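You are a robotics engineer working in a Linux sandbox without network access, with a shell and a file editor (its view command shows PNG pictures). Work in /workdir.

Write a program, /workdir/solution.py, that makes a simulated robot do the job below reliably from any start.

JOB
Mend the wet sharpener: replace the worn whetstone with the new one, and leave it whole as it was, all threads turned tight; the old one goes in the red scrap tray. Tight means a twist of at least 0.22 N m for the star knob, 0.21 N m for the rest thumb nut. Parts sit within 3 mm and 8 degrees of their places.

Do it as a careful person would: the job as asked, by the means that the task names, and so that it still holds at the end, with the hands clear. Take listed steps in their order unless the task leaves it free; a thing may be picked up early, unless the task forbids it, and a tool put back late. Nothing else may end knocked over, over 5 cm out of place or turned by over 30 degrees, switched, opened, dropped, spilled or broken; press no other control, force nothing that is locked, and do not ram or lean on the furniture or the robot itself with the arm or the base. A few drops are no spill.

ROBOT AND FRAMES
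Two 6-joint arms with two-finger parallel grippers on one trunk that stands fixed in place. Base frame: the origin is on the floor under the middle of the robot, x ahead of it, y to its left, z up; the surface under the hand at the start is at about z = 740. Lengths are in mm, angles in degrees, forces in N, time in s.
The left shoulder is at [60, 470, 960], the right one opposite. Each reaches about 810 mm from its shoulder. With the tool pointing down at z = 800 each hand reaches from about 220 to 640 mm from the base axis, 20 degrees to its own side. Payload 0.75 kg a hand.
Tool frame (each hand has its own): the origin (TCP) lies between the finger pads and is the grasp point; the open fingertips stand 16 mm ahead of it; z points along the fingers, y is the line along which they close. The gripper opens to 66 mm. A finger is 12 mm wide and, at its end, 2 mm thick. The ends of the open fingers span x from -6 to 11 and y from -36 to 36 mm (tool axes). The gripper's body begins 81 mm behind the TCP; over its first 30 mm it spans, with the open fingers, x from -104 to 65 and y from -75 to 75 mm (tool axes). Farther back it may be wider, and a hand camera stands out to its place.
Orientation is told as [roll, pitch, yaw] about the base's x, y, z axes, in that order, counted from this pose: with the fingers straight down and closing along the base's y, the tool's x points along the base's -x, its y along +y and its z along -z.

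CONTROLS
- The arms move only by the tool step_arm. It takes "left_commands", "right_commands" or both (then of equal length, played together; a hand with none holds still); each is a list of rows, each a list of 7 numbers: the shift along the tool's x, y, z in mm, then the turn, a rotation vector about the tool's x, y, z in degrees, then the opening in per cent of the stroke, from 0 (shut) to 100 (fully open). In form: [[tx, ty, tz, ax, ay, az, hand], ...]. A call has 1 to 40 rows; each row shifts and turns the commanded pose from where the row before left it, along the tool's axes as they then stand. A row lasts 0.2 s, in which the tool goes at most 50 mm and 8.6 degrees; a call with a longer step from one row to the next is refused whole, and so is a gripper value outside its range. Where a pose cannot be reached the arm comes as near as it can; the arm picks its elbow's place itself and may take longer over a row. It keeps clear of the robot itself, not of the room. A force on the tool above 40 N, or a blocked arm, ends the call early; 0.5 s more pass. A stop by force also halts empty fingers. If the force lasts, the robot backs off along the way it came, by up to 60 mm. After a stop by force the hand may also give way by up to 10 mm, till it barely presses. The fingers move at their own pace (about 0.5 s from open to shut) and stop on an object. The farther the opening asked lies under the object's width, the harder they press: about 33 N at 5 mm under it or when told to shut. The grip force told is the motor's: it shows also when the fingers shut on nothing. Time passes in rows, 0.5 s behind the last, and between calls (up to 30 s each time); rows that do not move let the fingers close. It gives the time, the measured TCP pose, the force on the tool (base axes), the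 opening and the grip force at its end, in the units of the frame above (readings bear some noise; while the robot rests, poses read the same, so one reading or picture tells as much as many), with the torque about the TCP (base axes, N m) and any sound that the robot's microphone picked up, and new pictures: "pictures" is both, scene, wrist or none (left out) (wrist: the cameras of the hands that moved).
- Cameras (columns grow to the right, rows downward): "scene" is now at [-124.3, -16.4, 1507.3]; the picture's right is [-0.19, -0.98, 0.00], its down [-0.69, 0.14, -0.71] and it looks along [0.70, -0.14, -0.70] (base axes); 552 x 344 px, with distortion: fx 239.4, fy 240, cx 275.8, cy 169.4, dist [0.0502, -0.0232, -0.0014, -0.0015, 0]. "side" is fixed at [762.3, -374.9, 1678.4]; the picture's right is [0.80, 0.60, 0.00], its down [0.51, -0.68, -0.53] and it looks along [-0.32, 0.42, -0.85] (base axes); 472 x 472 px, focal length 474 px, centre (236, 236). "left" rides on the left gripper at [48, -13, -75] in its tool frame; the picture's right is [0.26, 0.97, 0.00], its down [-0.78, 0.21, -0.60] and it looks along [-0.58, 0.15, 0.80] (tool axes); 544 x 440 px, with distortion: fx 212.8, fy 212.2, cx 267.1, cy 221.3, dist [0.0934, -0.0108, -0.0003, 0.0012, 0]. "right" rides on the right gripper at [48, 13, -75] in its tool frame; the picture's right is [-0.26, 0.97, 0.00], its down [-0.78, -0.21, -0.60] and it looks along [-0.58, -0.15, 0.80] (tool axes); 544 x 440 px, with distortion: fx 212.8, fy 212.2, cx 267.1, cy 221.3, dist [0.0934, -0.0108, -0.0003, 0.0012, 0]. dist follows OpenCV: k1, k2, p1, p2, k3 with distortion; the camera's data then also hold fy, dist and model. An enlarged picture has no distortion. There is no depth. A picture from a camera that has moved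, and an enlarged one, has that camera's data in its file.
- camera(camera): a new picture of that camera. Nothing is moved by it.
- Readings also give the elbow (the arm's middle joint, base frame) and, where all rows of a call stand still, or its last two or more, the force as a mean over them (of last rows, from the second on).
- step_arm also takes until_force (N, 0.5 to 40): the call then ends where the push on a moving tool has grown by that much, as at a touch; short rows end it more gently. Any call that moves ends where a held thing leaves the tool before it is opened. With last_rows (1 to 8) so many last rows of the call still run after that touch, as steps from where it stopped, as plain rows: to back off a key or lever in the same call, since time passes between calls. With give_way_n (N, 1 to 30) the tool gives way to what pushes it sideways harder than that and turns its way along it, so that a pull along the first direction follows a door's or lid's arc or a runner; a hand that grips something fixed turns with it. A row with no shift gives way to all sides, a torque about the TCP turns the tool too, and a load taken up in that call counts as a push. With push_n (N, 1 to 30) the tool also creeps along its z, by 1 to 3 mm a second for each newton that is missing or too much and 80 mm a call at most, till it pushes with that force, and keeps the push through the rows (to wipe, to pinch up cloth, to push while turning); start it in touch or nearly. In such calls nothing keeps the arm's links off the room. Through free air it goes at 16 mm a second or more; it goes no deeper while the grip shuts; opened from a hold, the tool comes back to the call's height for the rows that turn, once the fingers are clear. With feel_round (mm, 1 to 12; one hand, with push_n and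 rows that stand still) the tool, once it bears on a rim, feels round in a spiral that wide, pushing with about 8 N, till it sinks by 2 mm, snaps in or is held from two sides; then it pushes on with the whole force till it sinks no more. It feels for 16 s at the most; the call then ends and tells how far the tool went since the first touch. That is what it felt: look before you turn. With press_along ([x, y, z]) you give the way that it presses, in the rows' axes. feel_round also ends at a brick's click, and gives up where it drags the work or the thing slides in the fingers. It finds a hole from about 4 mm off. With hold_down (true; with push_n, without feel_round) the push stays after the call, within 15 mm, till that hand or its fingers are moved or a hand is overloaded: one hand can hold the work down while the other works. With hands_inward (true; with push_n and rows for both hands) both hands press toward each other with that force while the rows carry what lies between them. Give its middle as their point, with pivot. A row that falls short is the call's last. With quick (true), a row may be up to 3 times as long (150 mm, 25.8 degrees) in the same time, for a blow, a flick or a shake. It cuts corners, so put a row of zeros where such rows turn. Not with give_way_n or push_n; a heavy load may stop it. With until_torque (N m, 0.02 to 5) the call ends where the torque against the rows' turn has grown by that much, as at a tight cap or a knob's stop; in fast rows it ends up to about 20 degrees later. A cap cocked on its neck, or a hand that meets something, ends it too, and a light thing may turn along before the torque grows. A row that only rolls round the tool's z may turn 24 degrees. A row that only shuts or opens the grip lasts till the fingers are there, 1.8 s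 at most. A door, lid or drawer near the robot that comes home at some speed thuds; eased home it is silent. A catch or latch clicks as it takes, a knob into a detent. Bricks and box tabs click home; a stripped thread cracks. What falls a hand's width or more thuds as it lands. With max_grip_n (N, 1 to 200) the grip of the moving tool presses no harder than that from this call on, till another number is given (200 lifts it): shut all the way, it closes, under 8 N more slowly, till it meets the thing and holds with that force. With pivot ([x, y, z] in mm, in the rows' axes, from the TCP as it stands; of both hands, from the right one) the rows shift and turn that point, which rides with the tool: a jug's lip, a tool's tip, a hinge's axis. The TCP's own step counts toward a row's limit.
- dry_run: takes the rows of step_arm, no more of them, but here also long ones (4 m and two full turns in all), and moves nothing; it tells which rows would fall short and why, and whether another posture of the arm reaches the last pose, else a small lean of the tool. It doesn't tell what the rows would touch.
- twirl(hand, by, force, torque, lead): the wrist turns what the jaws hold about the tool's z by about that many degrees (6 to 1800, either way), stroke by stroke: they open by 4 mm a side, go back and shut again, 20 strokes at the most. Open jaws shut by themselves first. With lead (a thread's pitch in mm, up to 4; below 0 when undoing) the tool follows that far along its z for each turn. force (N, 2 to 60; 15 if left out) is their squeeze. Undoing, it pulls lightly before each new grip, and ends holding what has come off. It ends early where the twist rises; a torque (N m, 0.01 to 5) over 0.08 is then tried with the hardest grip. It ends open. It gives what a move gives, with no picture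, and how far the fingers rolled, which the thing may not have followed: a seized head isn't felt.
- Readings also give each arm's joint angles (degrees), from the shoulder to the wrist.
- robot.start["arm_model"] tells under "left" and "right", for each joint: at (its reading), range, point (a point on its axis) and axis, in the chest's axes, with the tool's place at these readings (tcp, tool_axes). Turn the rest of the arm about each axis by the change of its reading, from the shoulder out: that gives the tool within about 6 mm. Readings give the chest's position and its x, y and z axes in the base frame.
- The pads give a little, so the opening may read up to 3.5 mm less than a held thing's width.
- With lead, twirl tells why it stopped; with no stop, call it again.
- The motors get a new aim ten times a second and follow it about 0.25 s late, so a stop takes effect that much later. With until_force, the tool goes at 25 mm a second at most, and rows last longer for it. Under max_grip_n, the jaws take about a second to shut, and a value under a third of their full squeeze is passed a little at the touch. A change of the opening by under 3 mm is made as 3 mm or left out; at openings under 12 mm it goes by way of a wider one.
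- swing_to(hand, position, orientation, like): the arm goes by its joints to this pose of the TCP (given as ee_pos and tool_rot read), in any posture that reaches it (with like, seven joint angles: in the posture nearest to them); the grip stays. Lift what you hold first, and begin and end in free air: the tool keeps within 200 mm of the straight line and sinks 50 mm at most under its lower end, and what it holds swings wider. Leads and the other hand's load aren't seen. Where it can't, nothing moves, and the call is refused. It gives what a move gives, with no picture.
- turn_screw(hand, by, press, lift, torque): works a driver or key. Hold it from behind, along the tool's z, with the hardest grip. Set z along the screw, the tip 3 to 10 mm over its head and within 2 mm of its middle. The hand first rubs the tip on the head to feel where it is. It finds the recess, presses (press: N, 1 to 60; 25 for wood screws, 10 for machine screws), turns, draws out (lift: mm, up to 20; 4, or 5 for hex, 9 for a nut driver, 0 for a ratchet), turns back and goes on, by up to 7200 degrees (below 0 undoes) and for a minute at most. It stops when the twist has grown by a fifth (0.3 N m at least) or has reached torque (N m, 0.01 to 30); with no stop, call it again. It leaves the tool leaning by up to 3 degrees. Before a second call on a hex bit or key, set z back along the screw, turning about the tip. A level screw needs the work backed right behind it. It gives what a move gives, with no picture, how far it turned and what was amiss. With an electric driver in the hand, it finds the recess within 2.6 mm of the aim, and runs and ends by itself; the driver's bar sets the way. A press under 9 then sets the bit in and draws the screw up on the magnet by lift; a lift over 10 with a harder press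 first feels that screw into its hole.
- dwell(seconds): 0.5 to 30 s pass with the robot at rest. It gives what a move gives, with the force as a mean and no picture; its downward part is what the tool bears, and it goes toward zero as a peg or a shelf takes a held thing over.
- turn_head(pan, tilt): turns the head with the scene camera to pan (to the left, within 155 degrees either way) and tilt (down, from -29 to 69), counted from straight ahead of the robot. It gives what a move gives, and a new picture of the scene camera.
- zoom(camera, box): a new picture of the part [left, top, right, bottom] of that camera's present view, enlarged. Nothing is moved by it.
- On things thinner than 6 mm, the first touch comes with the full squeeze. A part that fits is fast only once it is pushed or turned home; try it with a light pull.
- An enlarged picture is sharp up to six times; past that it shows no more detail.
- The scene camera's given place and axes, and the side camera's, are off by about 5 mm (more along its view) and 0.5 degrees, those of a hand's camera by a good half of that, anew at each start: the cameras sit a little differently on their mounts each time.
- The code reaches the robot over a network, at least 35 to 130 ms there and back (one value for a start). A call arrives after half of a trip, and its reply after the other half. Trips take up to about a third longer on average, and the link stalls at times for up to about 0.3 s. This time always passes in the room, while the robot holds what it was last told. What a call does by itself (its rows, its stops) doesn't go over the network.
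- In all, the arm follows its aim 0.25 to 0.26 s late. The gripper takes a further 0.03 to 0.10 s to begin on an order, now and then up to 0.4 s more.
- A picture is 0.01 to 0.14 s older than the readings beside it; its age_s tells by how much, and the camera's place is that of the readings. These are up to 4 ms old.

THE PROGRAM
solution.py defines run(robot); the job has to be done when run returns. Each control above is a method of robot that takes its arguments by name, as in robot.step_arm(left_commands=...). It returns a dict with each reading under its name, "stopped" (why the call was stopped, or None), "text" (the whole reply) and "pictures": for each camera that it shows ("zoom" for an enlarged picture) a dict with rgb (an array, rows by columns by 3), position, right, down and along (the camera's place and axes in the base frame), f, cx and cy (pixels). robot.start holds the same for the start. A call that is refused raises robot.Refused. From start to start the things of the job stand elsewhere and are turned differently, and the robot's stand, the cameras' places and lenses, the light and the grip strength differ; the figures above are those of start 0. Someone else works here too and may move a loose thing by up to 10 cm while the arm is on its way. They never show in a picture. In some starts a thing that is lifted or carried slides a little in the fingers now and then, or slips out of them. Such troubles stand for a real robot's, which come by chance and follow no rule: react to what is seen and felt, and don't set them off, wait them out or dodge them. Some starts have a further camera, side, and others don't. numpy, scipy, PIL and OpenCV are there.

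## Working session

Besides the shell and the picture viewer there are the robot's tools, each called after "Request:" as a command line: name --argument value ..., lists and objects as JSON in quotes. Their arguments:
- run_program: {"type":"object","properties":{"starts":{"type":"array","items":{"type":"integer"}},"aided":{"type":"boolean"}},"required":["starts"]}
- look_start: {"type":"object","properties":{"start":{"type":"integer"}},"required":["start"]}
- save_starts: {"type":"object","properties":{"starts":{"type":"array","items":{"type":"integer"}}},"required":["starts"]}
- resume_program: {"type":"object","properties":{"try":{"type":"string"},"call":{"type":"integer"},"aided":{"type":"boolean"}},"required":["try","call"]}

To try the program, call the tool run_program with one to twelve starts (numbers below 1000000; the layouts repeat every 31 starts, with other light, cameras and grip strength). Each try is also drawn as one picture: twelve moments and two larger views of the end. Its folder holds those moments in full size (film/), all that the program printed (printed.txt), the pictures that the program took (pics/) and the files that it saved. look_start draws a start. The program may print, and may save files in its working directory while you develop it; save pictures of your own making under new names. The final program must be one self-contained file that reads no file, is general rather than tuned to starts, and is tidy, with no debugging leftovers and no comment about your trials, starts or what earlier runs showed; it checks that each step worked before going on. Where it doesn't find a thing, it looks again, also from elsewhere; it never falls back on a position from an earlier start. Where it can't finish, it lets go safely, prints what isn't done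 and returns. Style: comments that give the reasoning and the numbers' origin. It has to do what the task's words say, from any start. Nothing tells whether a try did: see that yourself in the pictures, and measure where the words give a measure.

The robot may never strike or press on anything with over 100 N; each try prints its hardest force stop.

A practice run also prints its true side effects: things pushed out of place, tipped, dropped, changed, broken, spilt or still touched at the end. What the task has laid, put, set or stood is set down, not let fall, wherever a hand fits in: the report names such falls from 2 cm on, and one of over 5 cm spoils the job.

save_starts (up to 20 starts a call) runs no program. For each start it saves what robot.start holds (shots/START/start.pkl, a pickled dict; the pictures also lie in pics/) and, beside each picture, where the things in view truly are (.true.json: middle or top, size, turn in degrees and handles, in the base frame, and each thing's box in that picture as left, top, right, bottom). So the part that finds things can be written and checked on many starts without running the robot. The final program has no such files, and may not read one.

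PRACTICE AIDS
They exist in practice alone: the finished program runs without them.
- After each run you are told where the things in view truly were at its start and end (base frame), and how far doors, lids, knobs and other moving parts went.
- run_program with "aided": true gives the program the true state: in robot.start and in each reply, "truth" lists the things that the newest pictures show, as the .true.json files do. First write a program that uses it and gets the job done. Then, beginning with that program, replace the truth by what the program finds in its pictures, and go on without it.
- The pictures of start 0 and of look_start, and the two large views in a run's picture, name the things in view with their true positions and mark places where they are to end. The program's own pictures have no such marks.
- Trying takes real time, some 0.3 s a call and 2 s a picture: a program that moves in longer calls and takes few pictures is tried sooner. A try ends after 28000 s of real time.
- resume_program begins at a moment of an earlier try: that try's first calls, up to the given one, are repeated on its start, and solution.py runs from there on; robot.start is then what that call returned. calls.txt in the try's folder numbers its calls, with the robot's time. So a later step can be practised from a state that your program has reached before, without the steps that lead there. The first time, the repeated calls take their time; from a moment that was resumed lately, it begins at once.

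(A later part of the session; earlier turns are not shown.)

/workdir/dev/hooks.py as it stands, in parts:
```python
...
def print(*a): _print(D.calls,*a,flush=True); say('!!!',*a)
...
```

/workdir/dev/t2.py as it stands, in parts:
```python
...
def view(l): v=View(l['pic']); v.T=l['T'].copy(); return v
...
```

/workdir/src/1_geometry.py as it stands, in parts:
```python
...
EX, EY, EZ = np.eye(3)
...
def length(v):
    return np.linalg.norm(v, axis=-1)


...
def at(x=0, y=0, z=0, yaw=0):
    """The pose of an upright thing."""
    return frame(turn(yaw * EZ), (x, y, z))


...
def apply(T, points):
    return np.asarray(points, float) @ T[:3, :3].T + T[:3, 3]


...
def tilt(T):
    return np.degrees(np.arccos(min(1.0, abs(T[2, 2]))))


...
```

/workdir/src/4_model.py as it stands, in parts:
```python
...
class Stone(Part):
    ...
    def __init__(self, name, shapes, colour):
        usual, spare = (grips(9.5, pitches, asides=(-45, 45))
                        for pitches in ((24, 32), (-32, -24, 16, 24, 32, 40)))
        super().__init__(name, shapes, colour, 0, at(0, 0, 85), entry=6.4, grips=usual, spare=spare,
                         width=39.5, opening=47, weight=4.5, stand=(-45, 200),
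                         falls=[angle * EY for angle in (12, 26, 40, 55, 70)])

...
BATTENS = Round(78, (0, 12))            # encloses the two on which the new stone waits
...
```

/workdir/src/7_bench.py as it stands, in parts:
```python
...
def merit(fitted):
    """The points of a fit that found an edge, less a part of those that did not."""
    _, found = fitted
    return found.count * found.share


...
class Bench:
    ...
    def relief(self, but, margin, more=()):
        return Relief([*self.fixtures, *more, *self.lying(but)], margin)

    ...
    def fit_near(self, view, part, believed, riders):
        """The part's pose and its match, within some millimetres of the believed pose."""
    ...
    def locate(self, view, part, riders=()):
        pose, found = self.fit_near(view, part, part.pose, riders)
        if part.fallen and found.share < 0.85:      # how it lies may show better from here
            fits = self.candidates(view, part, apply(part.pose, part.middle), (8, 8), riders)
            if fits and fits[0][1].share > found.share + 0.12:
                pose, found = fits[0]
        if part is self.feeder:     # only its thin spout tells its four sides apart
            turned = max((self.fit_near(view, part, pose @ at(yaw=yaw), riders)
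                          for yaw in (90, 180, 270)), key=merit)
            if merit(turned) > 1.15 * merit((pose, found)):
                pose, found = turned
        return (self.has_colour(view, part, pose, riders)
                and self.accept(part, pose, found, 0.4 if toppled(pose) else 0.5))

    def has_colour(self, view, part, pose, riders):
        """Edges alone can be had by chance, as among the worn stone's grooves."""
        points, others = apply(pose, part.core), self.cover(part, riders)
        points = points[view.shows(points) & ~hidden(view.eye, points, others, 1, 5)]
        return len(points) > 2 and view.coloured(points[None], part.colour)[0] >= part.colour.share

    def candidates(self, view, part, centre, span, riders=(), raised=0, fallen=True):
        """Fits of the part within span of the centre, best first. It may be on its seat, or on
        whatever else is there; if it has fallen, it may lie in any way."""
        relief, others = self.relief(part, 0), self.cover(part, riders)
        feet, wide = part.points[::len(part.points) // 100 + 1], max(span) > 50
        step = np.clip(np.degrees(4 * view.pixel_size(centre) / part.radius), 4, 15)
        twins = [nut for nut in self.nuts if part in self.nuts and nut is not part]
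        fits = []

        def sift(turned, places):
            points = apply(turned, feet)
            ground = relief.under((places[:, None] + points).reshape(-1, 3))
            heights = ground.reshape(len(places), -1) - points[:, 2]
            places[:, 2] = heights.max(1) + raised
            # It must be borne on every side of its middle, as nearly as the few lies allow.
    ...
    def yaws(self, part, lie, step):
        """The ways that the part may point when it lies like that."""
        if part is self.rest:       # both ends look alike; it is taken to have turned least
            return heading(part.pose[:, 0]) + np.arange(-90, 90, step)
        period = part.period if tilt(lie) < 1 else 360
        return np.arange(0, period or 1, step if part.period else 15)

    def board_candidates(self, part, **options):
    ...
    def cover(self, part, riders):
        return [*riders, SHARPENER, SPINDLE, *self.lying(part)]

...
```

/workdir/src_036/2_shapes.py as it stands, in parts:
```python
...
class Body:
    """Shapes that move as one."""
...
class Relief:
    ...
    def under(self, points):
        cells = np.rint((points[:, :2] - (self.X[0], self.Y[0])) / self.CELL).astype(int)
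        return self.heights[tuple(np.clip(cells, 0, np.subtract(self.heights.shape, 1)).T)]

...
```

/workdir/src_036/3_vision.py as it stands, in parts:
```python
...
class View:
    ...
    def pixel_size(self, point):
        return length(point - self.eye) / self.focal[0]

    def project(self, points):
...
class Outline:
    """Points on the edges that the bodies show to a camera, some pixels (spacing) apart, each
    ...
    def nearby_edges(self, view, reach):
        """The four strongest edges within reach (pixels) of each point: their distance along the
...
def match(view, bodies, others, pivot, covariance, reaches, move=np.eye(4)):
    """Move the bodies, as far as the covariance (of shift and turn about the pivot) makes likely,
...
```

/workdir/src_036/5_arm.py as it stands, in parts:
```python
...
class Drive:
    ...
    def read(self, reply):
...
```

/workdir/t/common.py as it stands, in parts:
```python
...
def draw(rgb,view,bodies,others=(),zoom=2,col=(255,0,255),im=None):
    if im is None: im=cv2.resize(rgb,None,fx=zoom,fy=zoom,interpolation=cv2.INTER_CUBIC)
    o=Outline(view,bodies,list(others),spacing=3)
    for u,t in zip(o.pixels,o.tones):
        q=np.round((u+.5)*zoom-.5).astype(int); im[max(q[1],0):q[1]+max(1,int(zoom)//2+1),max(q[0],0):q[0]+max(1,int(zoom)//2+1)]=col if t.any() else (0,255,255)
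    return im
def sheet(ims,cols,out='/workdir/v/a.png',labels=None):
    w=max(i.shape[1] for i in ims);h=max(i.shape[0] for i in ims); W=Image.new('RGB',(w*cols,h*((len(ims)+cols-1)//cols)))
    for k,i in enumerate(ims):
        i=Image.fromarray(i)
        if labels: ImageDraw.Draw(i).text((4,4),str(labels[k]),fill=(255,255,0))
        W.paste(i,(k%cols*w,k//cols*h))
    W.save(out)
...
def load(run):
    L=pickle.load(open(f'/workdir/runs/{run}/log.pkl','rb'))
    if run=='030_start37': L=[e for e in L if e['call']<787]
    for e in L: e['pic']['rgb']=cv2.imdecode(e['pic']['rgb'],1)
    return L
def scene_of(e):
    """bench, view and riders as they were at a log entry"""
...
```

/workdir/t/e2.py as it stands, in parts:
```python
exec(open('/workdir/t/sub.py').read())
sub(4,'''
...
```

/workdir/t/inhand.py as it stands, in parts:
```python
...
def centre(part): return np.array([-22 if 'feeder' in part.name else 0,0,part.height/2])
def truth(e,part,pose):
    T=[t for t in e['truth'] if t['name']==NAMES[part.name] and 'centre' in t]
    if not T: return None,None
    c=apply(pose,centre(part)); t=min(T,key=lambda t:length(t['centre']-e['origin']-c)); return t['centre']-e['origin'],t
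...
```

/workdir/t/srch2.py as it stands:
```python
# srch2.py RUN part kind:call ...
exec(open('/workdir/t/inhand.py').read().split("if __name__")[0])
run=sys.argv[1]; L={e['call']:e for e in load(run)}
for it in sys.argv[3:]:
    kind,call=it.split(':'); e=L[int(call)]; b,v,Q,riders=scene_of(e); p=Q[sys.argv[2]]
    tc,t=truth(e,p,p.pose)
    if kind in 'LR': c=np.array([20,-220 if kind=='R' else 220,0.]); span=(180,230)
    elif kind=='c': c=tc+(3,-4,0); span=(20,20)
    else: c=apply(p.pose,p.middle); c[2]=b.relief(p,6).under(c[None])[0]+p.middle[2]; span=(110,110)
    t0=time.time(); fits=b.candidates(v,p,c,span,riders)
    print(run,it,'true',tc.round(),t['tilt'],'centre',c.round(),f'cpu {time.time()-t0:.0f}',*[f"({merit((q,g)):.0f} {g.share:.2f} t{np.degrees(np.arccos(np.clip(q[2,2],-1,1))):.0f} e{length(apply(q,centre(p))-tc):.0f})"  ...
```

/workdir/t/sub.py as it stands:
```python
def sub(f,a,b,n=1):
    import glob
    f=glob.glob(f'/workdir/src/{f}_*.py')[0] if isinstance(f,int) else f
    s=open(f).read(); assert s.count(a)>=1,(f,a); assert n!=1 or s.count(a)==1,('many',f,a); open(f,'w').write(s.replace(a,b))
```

```bash
cd /workdir; export OMP_NUM_THREADS=1; (SRC=src_036 python3 t/clear.py "ALL[:6]" > /tmp/d1.txt; SRC=src_036 python3 t/clear.py "ALL[6:]" > /tmp/d2.txt) & 
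cat > t/flip.py <<'EOF'
# merit ratio of the best wrong spin of the feeder to the right one
exec(open('/workdir/t/inhand.py').read().split("if __name__")[0])
rs=[]
for run in [os.path.basename(r) for r in sorted(glob.glob('/workdir/runs/03[1-6]_*')) if os.path.exists(r+'/log.pkl')]:
    for e in load(run):
        if e['kind']!='look' or e['held']: continue
        for name,pose,ok in e.get('seen',[])[:1]:
            if name!='drip feeder' or not ok: continue
            b,v,Q,riders=scene_of(e); p=Q[name]; c,t=truth(e,p,pose) if e['truth'] else (None,None)
            f=b.fit_near(v,p,pose,riders); w=[merit(b.fit_near(v,p,pose@at(yaw=y),riders))/merit(f) for y in (90,180,270)]
            rs.append(max(w))
            if max(w)>1.02: print(run,e['call'],np.round(w,2),round(f[1].share,2),f[1].count,pose[:3,3].round(),None if c is None else length(apply(pose,centre(p))-c).round(),flush=True)
print(len(rs),np.percentile(rs,[5,50,90,99]))
EOF
timeout 500 python3 t/flip.py; wait; cat /tmp/d1.txt /tmp/d2.txt | cut -c1-330
```

```text
032_start75 72 [0.99 1.25 0.19] 0.82 175 [-32. 277.  25.] 1.0
036_start124 55 [0.9  0.88 1.13] 0.88 67 [ 94. 103.  76.] 31.0
036_start136 50 [1.   1.21 1.  ] 0.85 79 [ 90. -93.  75.] 44.0
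036_start136 1099 [0.84 1.14 0.82] 0.87 106 [ 91. -92.  75.] 44.0
036_start136 1139 [1.01 1.26 0.99] 0.86 105 [114.  -0. 104.] 44.0
244 [0.69 0.79 0.92 1.18]
(415, 50) feede l [-102, 362]90 16/48 16/85 | nut l [-98, 270] 16/90 10/32 | nut r [-98, -232] 16/90 16/27 | rest l [-48, 275]0 10/80 16/35 | knob l [100, 80] 16/109 16/69 | flang l [-96, 184] 16/72 10/28 | stone r [70, -276] 16/22 10/55 | 
       | stone l  16/67 16/22 | flang l  10/28 16/70 | knob l  16/69 16/110 | rest l  16/34 10/79 | nut r  16/27 16/89 | nut l  8/30 16/89 | feede l  16/85 16/47
(465, -100) feede r [-102, -362]-90 16/48 16/63 | nut r [-98, -270] 16/79 16/43 | nut r [-98, -232] 16/90 8/28 | rest r [-48, -275]0 10/80 8/35 | knob r [100, -80] 16/109 12/67 | flang r [-96, -184] 16/72 6/27 | stone r [70, -273] 16/22 12/55 | 
       | stone l  16/71 16/15 | flang r  8/28 16/72 | knob r  12/67 16/108 | rest r  10/34 10/79 | nut r  8/27 16/89 | nut r  16/44 16/78 | feede r  16/63 16/48
(415, 0) feede r [-102, -362]-90 16/18 16/24 | nut l [-98, 270] 16/90 16/71 | nut r [-98, -232] 16/90 10/28 | rest r [-48, -275]0 10/80 8/34 | knob r [100, -80] 16/92 14/66 | flang r [-96, -184] 16/67 10/12 | stone r [69, -275] 16/22 12/54 | 
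       | stone l  16/67 16/22 | flang r  10/44 16/67 | knob r  12/66 16/93 | rest r  8/34 10/81 | nut r  8/27 16/91 | nut l  16/90 16/91 | feede r  16/24 16/18
(415, 100) feede l [-102, 362]90 16/66 16/102 | nut l [-98, 270] 16/90 14/31 | nut l [-98, 232] 16/90 10/27 | rest l [-48, 275]0 10/80 16/33 | knob l [100, 80] 16/110 10/58 | flang l [-96, 184] 16/72 8/28 | stone r [70, -276] 16/22 12/56 | 
       | stone l  16/67 16/22 | flang l  10/28 16/72 | knob l  12/59 16/111 | rest l  16/34 10/80 | nut l  10/27 16/91 | nut l  12/30 16/90 | feede l  16/103 16/66
(415, -150) feede r [-102, -362]-90 16/84 16/99 | nut r [-98, -270] 16/90 10/29 | nut r [-98, -232] 16/90 12/27 | rest r [-48, -275]0 10/80 4/35 | knob r [100, -80] 16/110 10/59 | flang r [-96, -184] 16/72 4/27 | stone r [66, -275] 16/22 12/56 | 
       | stone l  16/71 16/15 s604 | flang r  8/28 16/72 | knob r  12/59 16/110 | rest r  4/34 10/80 | nut r  10/27 16/90 | nut r  10/30 16/91 | feede r  16/99 16/83
(465, -150) feede r [-102, -362]-90 16/66 16/82 | nut r [-98, -270] 16/90 12/30 | nut r [-98, -232] 16/90 10/27 | rest r [-48, -275]0 10/80 8/35 | knob r [100, -80] 16/110 10/60 | flang r [-96, -184] 16/72 8/27 | stone r [70, -274] 16/22 12/55 | 
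       | (new stone: relay) | stone l [-66, 240] 16/78 16/24 | stone r  8/9 16/22 | flang r  8/28 16/72 | knob r  12/59 16/110 | rest r  8/34 8/79 | nut r  10/27 16/90 | nut r  10/30 16/90 | feede r  16/81 16/66
(365, 50) feede l [-102, 362]90 16/48 16/85 | nut l [-98, 270] 16/90 10/32 | nut r [-98, -232] 16/90 16/27 | rest l [-48, 275]0 10/80 16/35 | knob l [100, 80] 16/110 12/60 | flang l [-96, 184] 16/72 10/28 | stone r [70, -276] 14/22 10/55 | 
       | stone l  16/67 16/22 | flang l  10/28 16/70 | knob l  10/59 16/110 | rest l  16/34 10/79 | nut r  16/27 16/89 | nut l  8/30 16/89 | feede l  16/85 16/47
(465, -50) feede r [-102, -362]-90 16/18 16/25 | nut l [-98, 270] 16/90 16/69 | nut r [-98, -232] 16/90 10/28 | rest r [-48, -275]0 10/80 8/35 | knob r [100, -80] 16/92 12/66 | flang r [-96, -184] 16/67 10/12 | stone r [70, -273] 16/22 12/55 | 
       | stone l  16/78 16/22 | flang r  12/44 16/67 | knob r  12/66 16/92 | rest r  10/34 10/79 | nut r  10/27 16/89 | nut l  16/90 16/90 | feede r  16/24 16/18
(365, -100) feede r [-102, -362]90 16/120 16/81 | nut l [-98, 270] 16/90 16/91 | nut r [-98, -232] 16/90 10/28 | rest r [-48, -275]0 10/80 8/34 | knob r [100, -80] 16/110 10/58 | flang r [-96, -184] 16/72 4/27 | stone r [69, -275] 16/22 12/54 | 
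       | stone l  16/67 16/22 | flang r  8/28 16/72 | knob r  12/59 16/111 | rest r  8/34 10/81 | nut r  8/27 16/91 | nut l  16/90 16/91 | feede r  16/79 16/121
(365, -50) feede r [-102, -362]-90 16/48 16/62 | nut l [-98, 270] 16/90 16/103 | nut r [-98, -232] 16/90 10/27 | rest r [-48, -275]0 10/80 8/33 | knob r [100, -80] 16/110 10/58 | flang r [-96, -184] 16/72 4/28 | stone r [70, -276] 16/22 12/56 | 
       | stone l  16/67 14/22 | flang r  12/5 16/72 | knob r  10/59 16/111 | rest r  8/34 10/80 | nut r  10/27 16/91 | nut l  16/102 16/90 | feede r  16/63 16/48
(415, -100) feede r [-102, -362]-90 16/66 16/82 | nut r [-98, -270] 16/90 10/29 | nut r [-98, -232] 16/90 12/27 | rest r [-48, -275]0 10/80 4/35 | knob r [100, -80] 16/110 10/59 | flang r [-96, -184] 16/72 4/27 | stone r [66, -275] 16/22 12/56 | 
       | stone l  16/78 16/21 | flang r  8/28 16/72 | knob r  12/59 16/110 | rest r  4/34 10/80 | nut r  10/27 16/90 | nut r  10/30 16/91 | feede r  16/81 16/66
```

```bash
cd /workdir; export OMP_NUM_THREADS=1; cat > t/flip2.py <<'EOF'
exec(open('/workdir/t/inhand.py').read().split("if __name__")[0])
ims=[]
for run,call in (('032_start75',72),('036_start124',55),('036_start136',1139)):
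    e=[e for e in load(run) if e['call']==call][0]; pose=e['seen'][0][1]; b,v,Q,riders=scene_of(e); p=Q['drip feeder']
    c=v.project(apply(pose,p.middle)).astype(int)
    for y in (0,180 if call!=55 else 270):
        q,f=b.fit_near(v,p,pose@at(yaw=y),riders); im=draw(e['pic']['rgb'],v,[Body(p.shapes,q)],b.cover(p,riders),zoom=1.3); ims.append(im); print(run,y,f.share,f.count,q[:3,3],tilt(q),truth(e,p,q))
sheet(ims,2)
EOF
python3 t/flip2.py | cut -c1-250
```

```text
032_start75 0 0.8215962441314554 175 [-32.35 276.84  25.27] 89.92724294389562 (array([-38., 318.,  25.]), {'name': 'drip feeder', 'centre': [377.0, 318.0, 777.0], 'size': [50.0, 94.0, 73.0], 'yaw': 84.0, 'tilt': 90, 'foot_top_z': [752.0, 802.0]})
032_start75 180 0.9365853658536586 192 [-32.23 277.03  25.06] 89.6684783667558 (array([-38., 318.,  25.]), {'name': 'drip feeder', 'centre': [377.0, 318.0, 777.0], 'size': [50.0, 94.0, 73.0], 'yaw': 84.0, 'tilt': 90, 'foot_top_z': [752.0, 802.0]})
036_start124 0 0.881578947368421 67 [ 94.4  102.04  75.12] 0.46144714470570086 (array([ 74.,  94., 111.]), {'name': 'drip feeder', 'centre': [489.0, 144.0, 863.0], 'size': [50.0, 94.0, 73.0], 'yaw': -68.0, 'tilt': 0, 'foot_top_z': [827.0, 900.0]})
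036_start124 270 0.9024390243902439 74 [ 94.2  102.13  75.1 ] 0.6532693930745159 (array([ 74.,  94., 111.]), {'name': 'drip feeder', 'centre': [489.0, 144.0, 863.0], 'size': [50.0, 94.0, 73.0], 'yaw': -68.0, 'tilt': 0, 'foot_top_z': [827.0, 900.0]})
036_start136 0 0.860655737704918 105 [114.04  -0.33 103.73] 0.191866194987997 (array([136.,   0., 139.]), {'name': 'drip feeder', 'centre': [501.0, -50.0, 891.0], 'size': [50.0, 94.0, 73.0], 'yaw': 90.0, 'tilt': 0, 'foot_top_z': [855.0, 928.0]})
036_start136 180 0.9523809523809523 120 [114.09  -0.4  102.74] 0.05229444438474254 (array([136.,   0., 139.]), {'name': 'drip feeder', 'centre': [501.0, -50.0, 891.0], 'size': [50.0, 94.0, 73.0], 'yaw': 90.0, 'tilt': 0, 'foot_top_z': [855.0, 928.0]})
```

View /workdir/v/a.png

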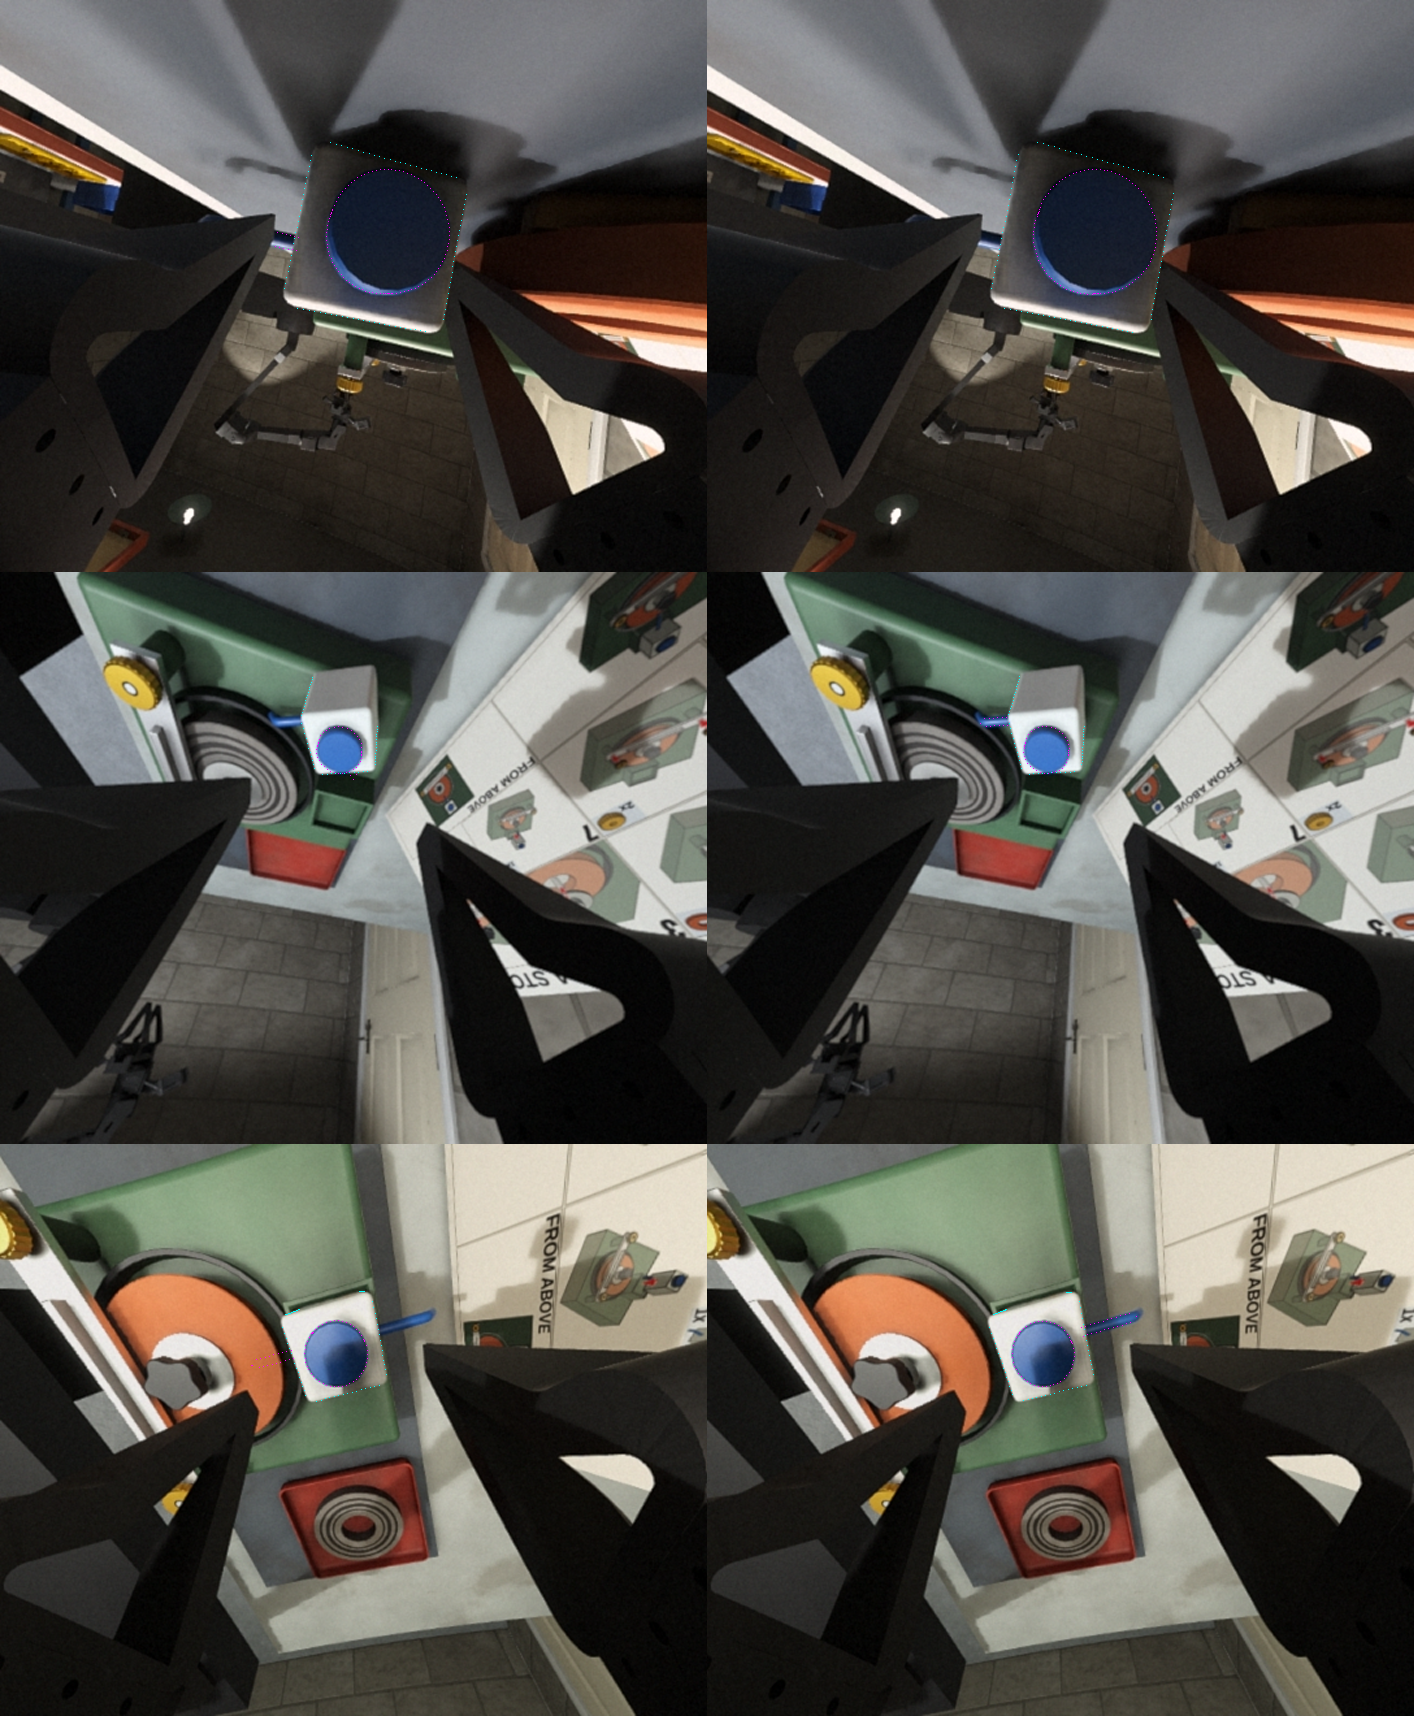

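```bash
cd /workdir; export OMP_NUM_THREADS=1; cat > t/flip2.py <<'EOF'
exec(open('/workdir/t/inhand.py').read().split("if __name__")[0])
ims=[]
for run,call in (('032_start75',72),):
    e=[e for e in load(run) if e['call']==call][0]; pose=e['seen'][0][1]; b,v,Q,riders=scene_of(e); p=Q['drip feeder']
    print(pose, [(s[0],s[2]) for s in e['seen']])
    for y in (0,180):
        q,f=b.fit_near(v,p,pose@at(yaw=y),riders); im=draw(e['pic']['rgb'],v,[Body(p.shapes,q)],b.cover(p,riders),zoom=3); ims.append(im[250:850,450:1200]); print(q,apply(q,centre(p)))
sheet(ims,2)
EOF
python3 t/flip2.py | cut -c1-250
```

```text
[[  0.93  -0.01   0.38 -32.45]
 [ -0.38   0.     0.93 276.71]
 [ -0.01  -1.    -0.    25.28]
 [  0.     0.     0.     1.  ]] [('drip feeder', True)]
[[  0.93  -0.01   0.38 -32.35]
 [ -0.38   0.     0.93 276.84]
 [ -0.01  -1.     0.    25.27]
 [  0.     0.     0.     1.  ]] [-39.06 318.62  25.52]
[[ -0.93   0.01   0.38 -32.23]
 [  0.38  -0.01   0.93 277.03]
 [  0.01   1.     0.01  25.06]
 [  0.     0.     0.     1.  ]] [  1.76 302.23  25.05]
```

View /workdir/v/a.png

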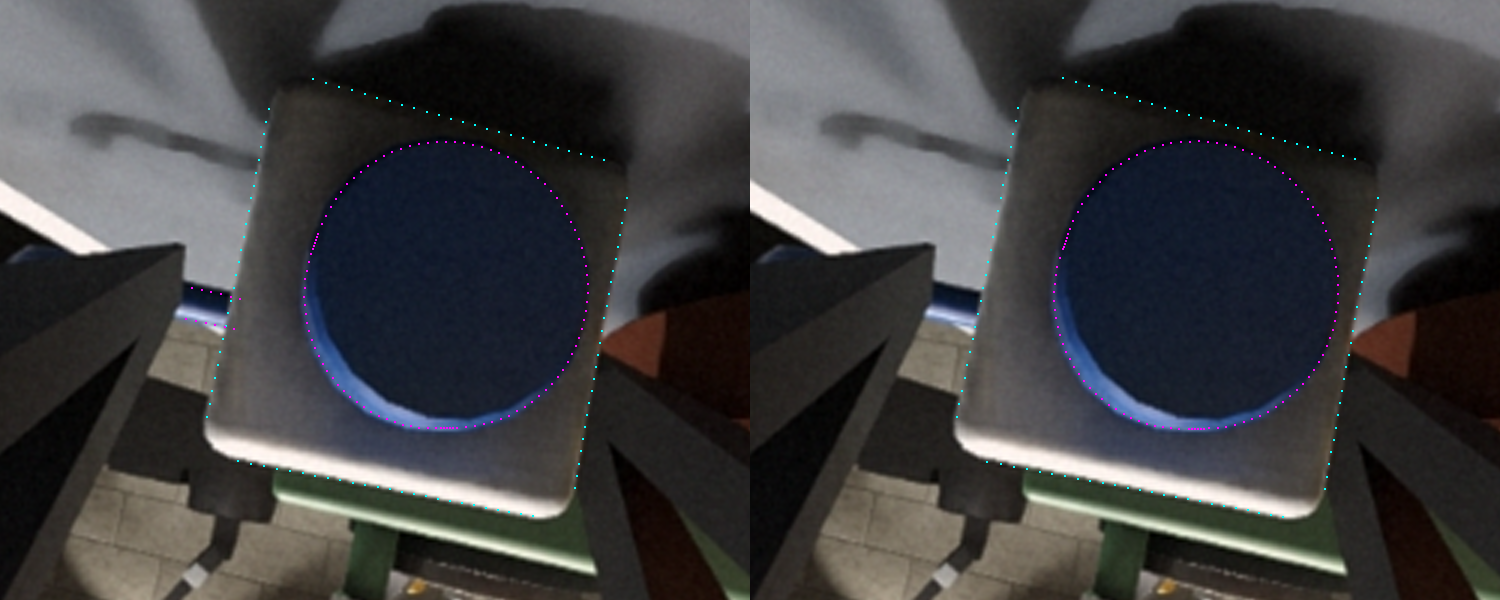

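```bash
cd /workdir; export OMP_NUM_THREADS=1; cat > t/flip.py <<'EOF'
exec(open('/workdir/t/inhand.py').read().split("if __name__")[0])
rs=[]
for run in [os.path.basename(r) for r in sorted(glob.glob('/workdir/runs/03[0-6]_*')) if os.path.exists(r+'/log.pkl')]:
    for e in load(run):
        if e['kind']!='look' or e['held']: continue
        for name,pose,ok in e.get('seen',[])[:1]:
            if name!='drip feeder' or not ok: continue
            b,v,Q,riders=scene_of(e); p=Q[name]; c,t=truth(e,p,pose) if e['truth'] else (None,None)
            def score(T):
                o=Outline(v,[Body(p.shapes[2:3],T)],b.cover(p,riders)+[Body(p.shapes[:2],T)])
                return (o.nearby_edges(v,2)[1][:,0]>0.5).sum() if len(o.points) else 0
            w=[score(pose@at(yaw=y)) for y in (0,90,180,270)]
            rs.append(w)
            if max(w[1:])>w[0] or max(w[1:])>4: print(run,e['call'],w,pose[:3,3].round(),None if c is None else length(apply(pose,centre(p))-c).round(),flush=True)
rs=np.array(rs); print(len(rs),np.percentile(rs[:,0],[5,25,50,90]),np.percentile(rs[:,1:].max(1),[50,90,99]))
EOF
timeout 550 python3 t/flip.py
```

```text
036_start124 55 [np.int64(0), np.int64(0), np.int64(0), np.int64(12)] [ 94. 103.  76.] 31.0
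036_start136 50 [np.int64(0), np.int64(0), np.int64(8), np.int64(0)] [ 90. -93.  75.] 44.0
036_start136 1099 [np.int64(0), np.int64(0), np.int64(11), np.int64(0)] [ 91. -92.  75.] 44.0
036_start136 1108 [np.int64(0), np.int64(0), np.int64(4), np.int64(0)] [ 92. -91.  76.] 44.0
036_start136 1139 [np.int64(0), np.int64(0), np.int64(20), np.int64(0)] [114.  -0. 104.] 44.0
311 [ 4.5 14.  16.  20. ] [0.  0.  7.6]
```

```bash
cd /workdir; for r in 121 128; do echo == $r; grep -n "DROPPED\|cands\|!!!" runs/036_start$r/dbg.txt | tail -22 | cut -c1-260; done
```

```text
== 121
202: 451   cands worn stone cpu 5 [(26, 0.26, [36.0, -126.0, 70.0], 24), (24, 0.26, [4.0, -43.0, 111.0], 19), (23, 0.27, [4.0, -34.0, 108.0], 21)] TRUE [([40.0, -138.0, 62.0], 63)]
204: 453   cands worn stone cpu 16 [(31, 0.27, [-23.0, 20.0, 101.0], 23), (30, 0.26, [-46.0, 32.0, 109.0], 21), (29, 0.26, [-29.0, 20.0, 101.0], 22)] TRUE [([40.0, -138.0, 62.0], 63)]
205: 454   cands worn stone cpu 10 [(30, 0.31, [136.0, -206.0, 29.0], 27), (24, 0.25, [-13.0, 6.0, 102.0], 23), (24, 0.24, [-36.0, -6.0, 106.0], 26)] TRUE [([40.0, -138.0, 62.0], 63)]
206: 454 !!! Trying to put the worn stone in the scrap tray: the worn stone is not to be seen.
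209: 456   cands worn stone cpu 5 [(31, 0.28, [2.0, -39.0, 111.0], 21), (31, 0.28, [2.0, -30.0, 107.0], 23), (28, 0.27, [18.0, -23.0, 106.0], 24)] TRUE [([40.0, -138.0, 62.0], 63)]
211: 458   cands worn stone cpu 16 [(32, 0.28, [-23.0, 20.0, 101.0], 23), (30, 0.27, [-30.0, 20.0, 101.0], 22), (30, 0.26, [-46.0, 32.0, 109.0], 21)] TRUE [([40.0, -138.0, 62.0], 63)]
212: 459   cands worn stone cpu 11 [(29, 0.3, [136.0, -207.0, 29.0], 27), (25, 0.25, [-36.0, -6.0, 106.0], 26), (24, 0.22, [-18.0, -10.0, 91.0], 6)] TRUE [([40.0, -138.0, 62.0], 63)]
213: 459 !!! Trying to put the worn stone in the scrap tray: the worn stone is not to be seen.
216: 461   cands worn stone cpu 6 [(22, 0.26, [5.0, -13.0, 104.0], 23), (19, 0.25, [6.0, -14.0, 91.0], 13), (18, 0.21, [60.0, -81.0, 100.0], 29)] TRUE [([40.0, -138.0, 62.0], 63)]
218: 463   cands worn stone cpu 15 [(32, 0.27, [-23.0, 20.0, 101.0], 22), (29, 0.26, [34.0, 260.0, 30.0], 7), (27, 0.25, [-46.0, 32.0, 109.0], 21)] TRUE [([40.0, -138.0, 62.0], 63)]
219: 464   cands worn stone cpu 12 [(27, 0.29, [136.0, -207.0, 29.0], 27), (26, 0.25, [-36.0, -6.0, 106.0], 26), (24, 0.26, [-12.0, 5.0, 102.0], 24)] TRUE [([40.0, -138.0, 62.0], 63)]
220: 464 !!! Trying to put the worn stone in the scrap tray: the worn stone is not to be seen.
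223: 466   cands worn stone cpu 5 [(23, 0.22, [-5.0, -24.0, 95.0], 5), (22, 0.24, [-5.0, -43.0, 110.0], 23), (22, 0.21, [28.0, -123.0, 76.0], 2)] TRUE [([40.0, -138.0, 62.0], 63)]
225: 468   cands worn stone cpu 12 [(32, 0.27, [-23.0, 20.0, 101.0], 23), (27, 0.25, [-46.0, 32.0, 109.0], 21), (26, 0.24, [34.0, 259.0, 30.0], 8)] TRUE [([40.0, -138.0, 62.0], 63)]
226: 469   cands worn stone cpu 9 [(29, 0.3, [136.0, -207.0, 29.0], 27), (23, 0.25, [-13.0, 5.0, 102.0], 23), (23, 0.24, [-36.0, -6.0, 106.0], 26)] TRUE [([40.0, -138.0, 62.0], 63)]
227: 469 !!! Trying to put the worn stone in the scrap tray: the worn stone is not to be seen.
230: 471   cands worn stone cpu 4 [(40, 0.4, [41.0, -149.0, 55.0], 28), (34, 0.33, [13.0, -29.0, 99.0], 19), (34, 0.3, [12.0, -39.0, 96.0], 6)] TRUE [([40.0, -138.0, 62.0], 63)]
232: 473   cands worn stone cpu 11 [(33, 0.28, [-23.0, 20.0, 101.0], 23), (28, 0.25, [34.0, 258.0, 30.0], 8), (26, 0.23, [-14.0, 15.0, 91.0], 6)] TRUE [([40.0, -138.0, 62.0], 63)]
233: 474   cands worn stone cpu 8 [(32, 0.32, [136.0, -206.0, 29.0], 27), (25, 0.25, [-35.0, -8.0, 101.0], 24), (24, 0.23, [49.0, -80.0, 96.0], 5)] TRUE [([40.0, -138.0, 62.0], 63)]
234: 474 !!! Trying to put the worn stone in the scrap tray: the worn stone is not to be seen.
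235: 474 !!! Giving up: no attempt worked. Not done: put the worn stone in the scrap tray; fit the new stone; fit the stone flange; fit and tighten the star knob; fit the tool rest; fit and tighten the right thumb nut; fit and tighten the left thumb nut; fit t
236: 474 !!! END t 952.2 wall 1422 cpu 192
== 128
252: 463   cands star knob cpu 1 [(40, 0.93, [49.0, -30.0, 105.0], 2), (11, 0.6, [51.0, -19.0, 105.0], 0)] TRUE [([51.0, -31.0, 115.0], 180)]
255: 465   cands star knob cpu 5 [(41, 0.82, [51.0, -31.0, 126.0], 178), (39, 0.9, [51.0, -32.0, 101.0], 2), (31, 0.73, [60.0, -32.0, 111.0], 49)] TRUE [([51.0, -31.0, 115.0], 180)]
262: 470   cands star knob cpu 1 [(40, 0.93, [50.0, -33.0, 105.0], 2), (24, 0.79, [46.0, -24.0, 105.0], 0), (13, 0.67, [54.0, -24.0, 105.0], 1)] TRUE [([51.0, -31.0, 115.0], 180)]
265: 472   cands star knob cpu 4 [(56, 0.94, [51.0, -33.0, 101.0], 4), (37, 0.78, [51.0, -31.0, 126.0], 180), (31, 0.81, [53.0, -27.0, 105.0], 25)] TRUE [([51.0, -31.0, 115.0], 180)]
270: 474   cands star knob cpu 1 [(59, 0.9, [51.0, -31.0, 125.0], 179), (55, 0.91, [52.0, -31.0, 100.0], 3), (42, 0.82, [57.0, -34.0, 103.0], 18)] TRUE [([51.0, -31.0, 115.0], 180)]
279: 481   cands star knob cpu 3 [(54, 0.81, [51.0, -31.0, 126.0], 179), (40, 0.61, [55.0, -34.0, 131.0], 139), (36, 0.61, [50.0, -31.0, 105.0], 5)] TRUE [([51.0, -31.0, 115.0], 180)]
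324: 549 !!! Trying to take off the star knob: it is not between the fingers.
327: 553   cands star knob cpu 6 [(27, 0.69, [-91.0, 324.0, 21.0], 179), (23, 0.7, [-91.0, 324.0, -0.0], 2), (22, 0.81, [-188.0, 262.0, -13.0], 2)] TRUE [([-92.0, 320.0, 17.0], 90)]
330: 555   cands star knob cpu 4 [(9, 0.4, [-192.0, 249.0, -9.0], 20), (8, 0.37, [-194.0, 255.0, 11.0], 176), (8, 0.41, [-194.0, 264.0, -10.0], 22)] TRUE [([-92.0, 320.0, 17.0], 90)]
334: 557   cands star knob cpu 7 [(22, 0.54, [-104.0, 323.0, 21.0], 178), (21, 0.58, [-105.0, 326.0, -3.0], 2), (18, 0.53, [-99.0, 311.0, 16.0], 91)] TRUE [([-92.0, 320.0, 17.0], 90)]
337: 558 !!! Trying to take off the star knob: out of reach.
340: 562   cands star knob cpu 6 [(40, 0.96, [-95.0, 310.0, 15.0], 87), (12, 0.55, [-113.0, 381.0, 1.0], 3), (11, 0.57, [-229.0, 253.0, -12.0], 2)] TRUE [([-92.0, 320.0, 17.0], 90)]
343: 564   cands star knob cpu 7 [(34, 0.83, [-98.0, 310.0, 14.0], 88), (16, 0.49, [-88.0, 319.0, 22.0], 176), (15, 0.51, [-93.0, 316.0, 5.0], 43)] TRUE [([-92.0, 320.0, 17.0], 90)]
435: 697 DROPPED new stone [ 97.81 152.07 179.26] 18 27
436: 699 !!! Trying to fit the new stone: forced drop.
440: 708 !!! Trying to fit the new stone: the new stone is not to be seen.
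444: 714 !!! Trying to fit the new stone: the new stone is not to be seen.
448: 719 !!! Trying to fit the new stone: the new stone is not to be seen.
452: 725 !!! Trying to fit the new stone: the new stone is not to be seen.
456: 731 !!! Trying to fit the new stone: the new stone is not to be seen.
457: 731 !!! Giving up: no attempt worked. Not done: fit the new stone; fit the stone flange; fit and tighten the star knob; fit the tool rest; fit and tighten the right thumb nut; fit and tighten the left thumb nut; fit the drip feeder.
458: 731 !!! END t 1627.9 wall 2552 cpu 673
```

```bash
cd /workdir; export OMP_NUM_THREADS=1; cat > t/e3.py <<'EOF'
exec(open('/workdir/t/sub.py').read())
sub(7,'''        if part is self.feeder:     # only its thin spout tells its four sides apart
            turned = max((self.fit_near(view, part, pose @ at(yaw=yaw), riders)
                          for yaw in (90, 180, 270)), key=merit)
            if merit(turned) > 1.15 * merit((pose, found)):
                pose, found = turned
''','''        if part is self.feeder:
            pose = self.by_spout(view, pose, riders)
''')
sub(7,'''    def has_colour(self''','''    def by_spout(self, view, pose, riders):
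        """The feeder's pose, turned to where its thin spout shows: all else of it looks alike
        from four sides, and outweighs the spout in a match."""
        def blue_edges(T):
            bottle, spout = Body(self.feeder.shapes[:2], T), Body(self.feeder.shapes[2:3], T)
            outline = Outline(view, [spout], self.cover(self.feeder, [*riders, bottle]))
            return len(outline.points) and (outline.nearby_edges(view, 2)[1][:, 0] > 0.5).sum()

        turned = max((pose @ at(yaw=yaw) for yaw in (90, 180, 270)), key=blue_edges)
        return turned if blue_edges(turned) > blue_edges(pose) + 3 else pose

    def has_colour(self''')
EOF
python3 t/e3.py; python3 t/srch2.py 036_start121 "worn stone" w:451 R:454 w:456 w:461 w:466 w:471 c:451 c:456 c:471 & sed -n 436,447p runs/036_start128/dbg.txt | cut -c1-200; python3 - <<'EOF'
exec(open('/workdir/t/common.py').read())
print([(e['call'],e['kind']) for e in load('036_start128') if e['call']>697])
EOF
wait
```

```text
 699 !!! Trying to fit the new stone: forced drop.
 704   travel [ 15. 207. 178.] tilt 30 yaw -60 miss [ 0.09  0.45  0.62 -0.1   0.15 -0.06] bias [-0.01 -0.17  0.32 -0.11 -0.03  0.01] play [ 0.06 -0.02  0.08 -0.07  0.01  0.17]
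 705   look l 0.87 111 innov [ 0.11 -0.47 -0.03  0.19 -0.05  0.11] at [ 16. 203. 167.]
 706   travel [-155.  687.  288.] tilt 2 yaw 0 miss [-1.05 -0.04 -1.37 -0.3   0.    0.15] bias [ 0.1  -0.17  0.13 -0.19  0.04  0.04] play [ 0.07 -0.02  0.08 -0.08  0.    0.16]
 708 !!! Trying to fit the new stone: the new stone is not to be seen.
 710   travel [ 58.  75. 191.] tilt 20 yaw -90 miss [ 0.4  -1.48  0.43 -0.31 -0.02 -0.1 ] bias [-0.08 -0.13  0.19  0.49  0.25 -0.31] play [-0.06  0.13  0.07 -0.1  -0.01  0.07]
 711   look r 0.87 271 innov [-0.01  0.01 -0.43 -0.04 -0.1  -0.09] at [ 57.  83. 180.]
 712   travel [-155. -387.  290.] tilt 1 yaw -2 miss [ 1.27  1.07  0.37  0.29 -0.04  0.09] bias [-0.12 -0.25  0.3   0.33  0.22 -0.31] play [-0.06  0.11  0.07 -0.12 -0.    0.07]
 714 !!! Trying to fit the new stone: the new stone is not to be seen.
 715   travel [ 58. 218. 178.] tilt 30 yaw -90 miss [-0.47 -0.44  0.94  0.1   0.05 -0.17] bias [ 0.05 -0.19  0.22 -0.11 -0.14 -0.01] play [ 0.08 -0.02  0.1  -0.09 -0.01  0.15]
 716   look l 0.8 80 innov [-0.9  -1.38  0.41  0.32 -0.08  0.03] at [ 57. 215. 167.]
 717   travel [-155.  687.  288.] tilt 2 yaw 0 miss [ 0.11 -0.09 -0.08  0.07 -0.33 -0.19] bias [ 0.05 -0.06  0.13 -0.13  0.    0.08] play [ 0.08 -0.    0.1  -0.09 -0.03  0.15]
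[(705, 'look'), (707, 'zoom'), (708, 'zoom'), (711, 'look'), (713, 'zoom'), (714, 'zoom'), (716, 'look'), (718, 'zoom'), (719, 'zoom'), (722, 'look'), (724, 'zoom'), (725, 'zoom'), (728, 'look'), (730, 'zoom'), (731, 'zoom')]
036_start121 w:451 true [  40. -138.   62.] 63 centre [ 41. -96.  85.] cpu 9 (321 0.96 t63 e0) (112 0.56 t60 e6) (95 0.54 t53 e113) (36 0.34 t46 e11) (35 0.34 t57 e117)
036_start121 R:454 true [  40. -138.   62.] 63 centre [  20. -220.    0.] cpu 33 (134 0.59 t54 e166) (94 0.50 t55 e201) (70 0.50 t67 e17) (67 0.41 t68 e104) (56 0.38 t69 e78)
036_start121 w:456 true [  40. -138.   62.] 63 centre [ 41. -96.  85.] cpu 16 (126 0.59 t60 e4) (126 0.59 t60 e4) (92 0.56 t69 e1) (92 0.56 t69 e1) (80 0.59 t56 e129)
036_start121 w:461 true [  40. -138.   62.] 63 centre [ 41. -96.  85.] cpu 16 (55 0.40 t58 e7) (37 0.33 t59 e12) (29 0.29 t46 e100) (24 0.32 t34 e119) (22 0.26 t23 e139)
036_start121 w:466 true [  40. -138.   62.] 63 centre [ 41. -96.  85.] cpu 15 (262 0.86 t63 e0) (257 0.85 t63 e1) (97 0.54 t68 e1) (27 0.27 t45 e14) (25 0.27 t45 e14)
036_start121 w:471 true [  40. -138.   62.] 63 centre [ 41. -96.  85.] cpu 14 (127 0.63 t59 e3) (127 0.63 t59 e3) (104 0.57 t57 e134) (74 0.51 t51 e7) (74 0.51 t51 e7)
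036_start121 c:451 true [  40. -138.   62.] 63 centre [  43. -142.   62.] cpu 1 (116 0.57 t60 e7) (87 0.49 t59 e7) (56 0.58 t67 e5) (32 0.31 t46 e19) (30 0.30 t40 e12)
036_start121 c:456 true [  40. -138.   62.] 63 centre [  43. -142.   62.] cpu 1 (187 0.72 t66 e3) (109 0.56 t59 e4) (37 0.44 t69 e13) (35 0.34 t46 e13) (32 0.32 t56 e12)
036_start121 c:471 true [  40. -138.   62.] 63 centre [  43. -142.   62.] cpu 1 (127 0.63 t58 e3) (116 0.60 t60 e6) (91 0.57 t54 e5) (75 0.52 t51 e7) (60 0.56 t68 e4)
```

```bash
cd /workdir; export OMP_NUM_THREADS=1; cat > t/e4.py <<'EOF'
exec(open('/workdir/t/sub.py').read())
sub(7,'''        step = np.clip(np.degrees(4 * view.pixel_size(centre) / part.radius), 4, 15)
''','''        fine = np.clip(np.degrees(4 * view.pixel_size(centre) / part.radius), 4, 15)
        step = 15 if wide and not part.period else fine
''')
sub(7,'''        period = part.period if tilt(lie) < 1 else 360
        return np.arange(0, period or 1, step if part.period else 15)
''','''        return np.arange(0, (part.period or 1) if tilt(lie) < 1 else 360, step)
''')
sub(4,"falls=[angle * EY for angle in (12, 26, 40, 55, 70)])","falls=[angle * EY for angle in range(12, 76, 7)])")
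EOF
python3 t/e4.py; python3 t/srch2.py 036_start121 "worn stone" w:451 R:454 w:456 w:461 w:466 w:471 c:451 c:456 c:461 c:466 c:471 & cat > t/s128.py <<'EOF'
exec(open('/workdir/t/common.py').read())
L={e['call']:e for e in load('036_start128')}; ims=[]
for call in (705,711,716,722,728,707):
    e=L[call]; b,v,Q,riders=scene_of(e); p=Q['new stone']; b.fixtures.append(Body([BATTENS],at(85,275)))
    c=apply(p.pose,p.middle); c[2]=b.relief(p,6).under(c[None])[0]+p.middle[2]; t0=time.time()
    fits=b.candidates(v,p,*((c,(110,110)) if call!=707 else (np.array([20,220,0.]),(180,230))),riders)
    print(call,c.round(),f'cpu {time.time()-t0:.0f}',*[f"({merit((q,g)):.0f} {g.share:.2f} t{tilt(q):.0f} {apply(q,p.middle).round()})" for q,g in fits[:3]],flush=True)
    ims.append(draw(e['pic']['rgb'],v,[Body(p.shapes,fits[0][0])] if fits else [],b.cover(p,riders),zoom=1))
sheet(ims,3)
EOF
python3 t/s128.py; wait
```

```text
705 [ 58. 133.  31.] cpu 8 (134 0.90 t53 [ 57. 145.  59.]) (128 0.88 t53 [ 56. 145.  59.]) (126 0.87 t53 [ 56. 145.  59.])
711 [ 58. 133.  31.] cpu 9 (127 0.90 t54 [ 57. 145.  57.]) (127 0.90 t54 [ 57. 145.  57.]) (123 0.92 t54 [ 57. 145.  57.])
036_start121 w:451 true [  40. -138.   62.] 63 centre [ 41. -96.  85.] cpu 22 (322 0.96 t63 e1) (322 0.96 t63 e1) (151 0.67 t61 e3) (104 0.54 t60 e7) (65 0.42 t56 e10)
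716 [ 58. 133.  31.] cpu 6 (135 0.96 t54 [ 57. 145.  59.]) (135 0.96 t54 [ 57. 145.  59.]) (95 0.80 t49 [ 57. 143.  58.])
722 [ 58. 133.  31.] cpu 7 (134 0.92 t54 [ 57. 145.  57.]) (19 0.34 t43 [ 56. 154.  69.]) (19 0.34 t43 [ 56. 154.  69.])
728 [ 58. 133.  31.] cpu 17 (124 0.87 t55 [ 56. 145.  59.]) (122 0.86 t55 [ 56. 146.  59.]) (122 0.86 t55 [ 56. 146.  59.])
036_start121 R:454 true [  40. -138.   62.] 63 centre [  20. -220.    0.] cpu 36 (85 0.51 t44 e129) (38 0.98 t43 e127) (38 0.32 t45 e192) (30 0.31 t27 e124) (29 0.27 t14 e159)
707 [ 58. 133.  31.] cpu 15 (120 0.91 t54 [ 58. 145.  57.]) (65 0.67 t53 [ 58. 145.  57.]) (31 0.92 t54 [ 62. 145.  51.])
036_start121 w:456 true [  40. -138.   62.] 63 centre [ 41. -96.  85.] cpu 22 (337 0.98 t63 e1) (331 0.98 t63 e2) (98 0.52 t60 e6) (98 0.52 t60 e6) (48 0.39 t59 e15)
036_start121 w:461 true [  40. -138.   62.] 63 centre [ 41. -96.  85.] cpu 37 (121 0.60 t64 e1) (107 0.57 t64 e2) (107 0.57 t64 e2) (77 0.55 t71 e25) (57 0.40 t58 e7)
036_start121 w:466 true [  40. -138.   62.] 63 centre [ 41. -96.  85.] cpu 34 (262 0.86 t63 e1) (262 0.86 t63 e1) (138 0.62 t61 e6) (122 0.59 t60 e5) (101 0.55 t68 e1)
036_start121 w:471 true [  40. -138.   62.] 63 centre [ 41. -96.  85.] cpu 22 (326 0.99 t63 e1) (326 0.99 t63 e1) (127 0.63 t58 e3) (127 0.63 t58 e3) (126 0.63 t58 e3)
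036_start121 c:451 true [  40. -138.   62.] 63 centre [  43. -142.   62.] cpu 3 (323 0.96 t63 e1) (321 0.96 t63 e0) (320 0.96 t63 e0) (151 0.67 t60 e3) (150 0.66 t60 e3)
036_start121 c:456 true [  40. -138.   62.] 63 centre [  43. -142.   62.] cpu 3 (338 0.98 t63 e1) (330 0.98 t63 e2) (164 0.67 t63 e10) (108 0.55 t59 e4) (105 0.55 t59 e4)
036_start121 c:461 true [  40. -138.   62.] 63 centre [  43. -142.   62.] cpu 3 (109 0.58 t64 e2) (103 0.58 t64 e2) (55 0.40 t70 e15) (55 0.40 t58 e7) (54 0.39 t58 e6)
036_start121 c:466 true [  40. -138.   62.] 63 centre [  43. -142.   62.] cpu 3 (260 0.85 t63 e0) (259 0.85 t63 e0) (256 0.85 t63 e1) (256 0.85 t63 e0) (137 0.62 t61 e3)
036_start121 c:471 true [  40. -138.   62.] 63 centre [  43. -142.   62.] cpu 4 (328 0.99 t63 e1) (327 0.99 t63 e0) (324 0.98 t63 e1) (324 0.99 t63 e1) (195 0.80 t64 e1)
```

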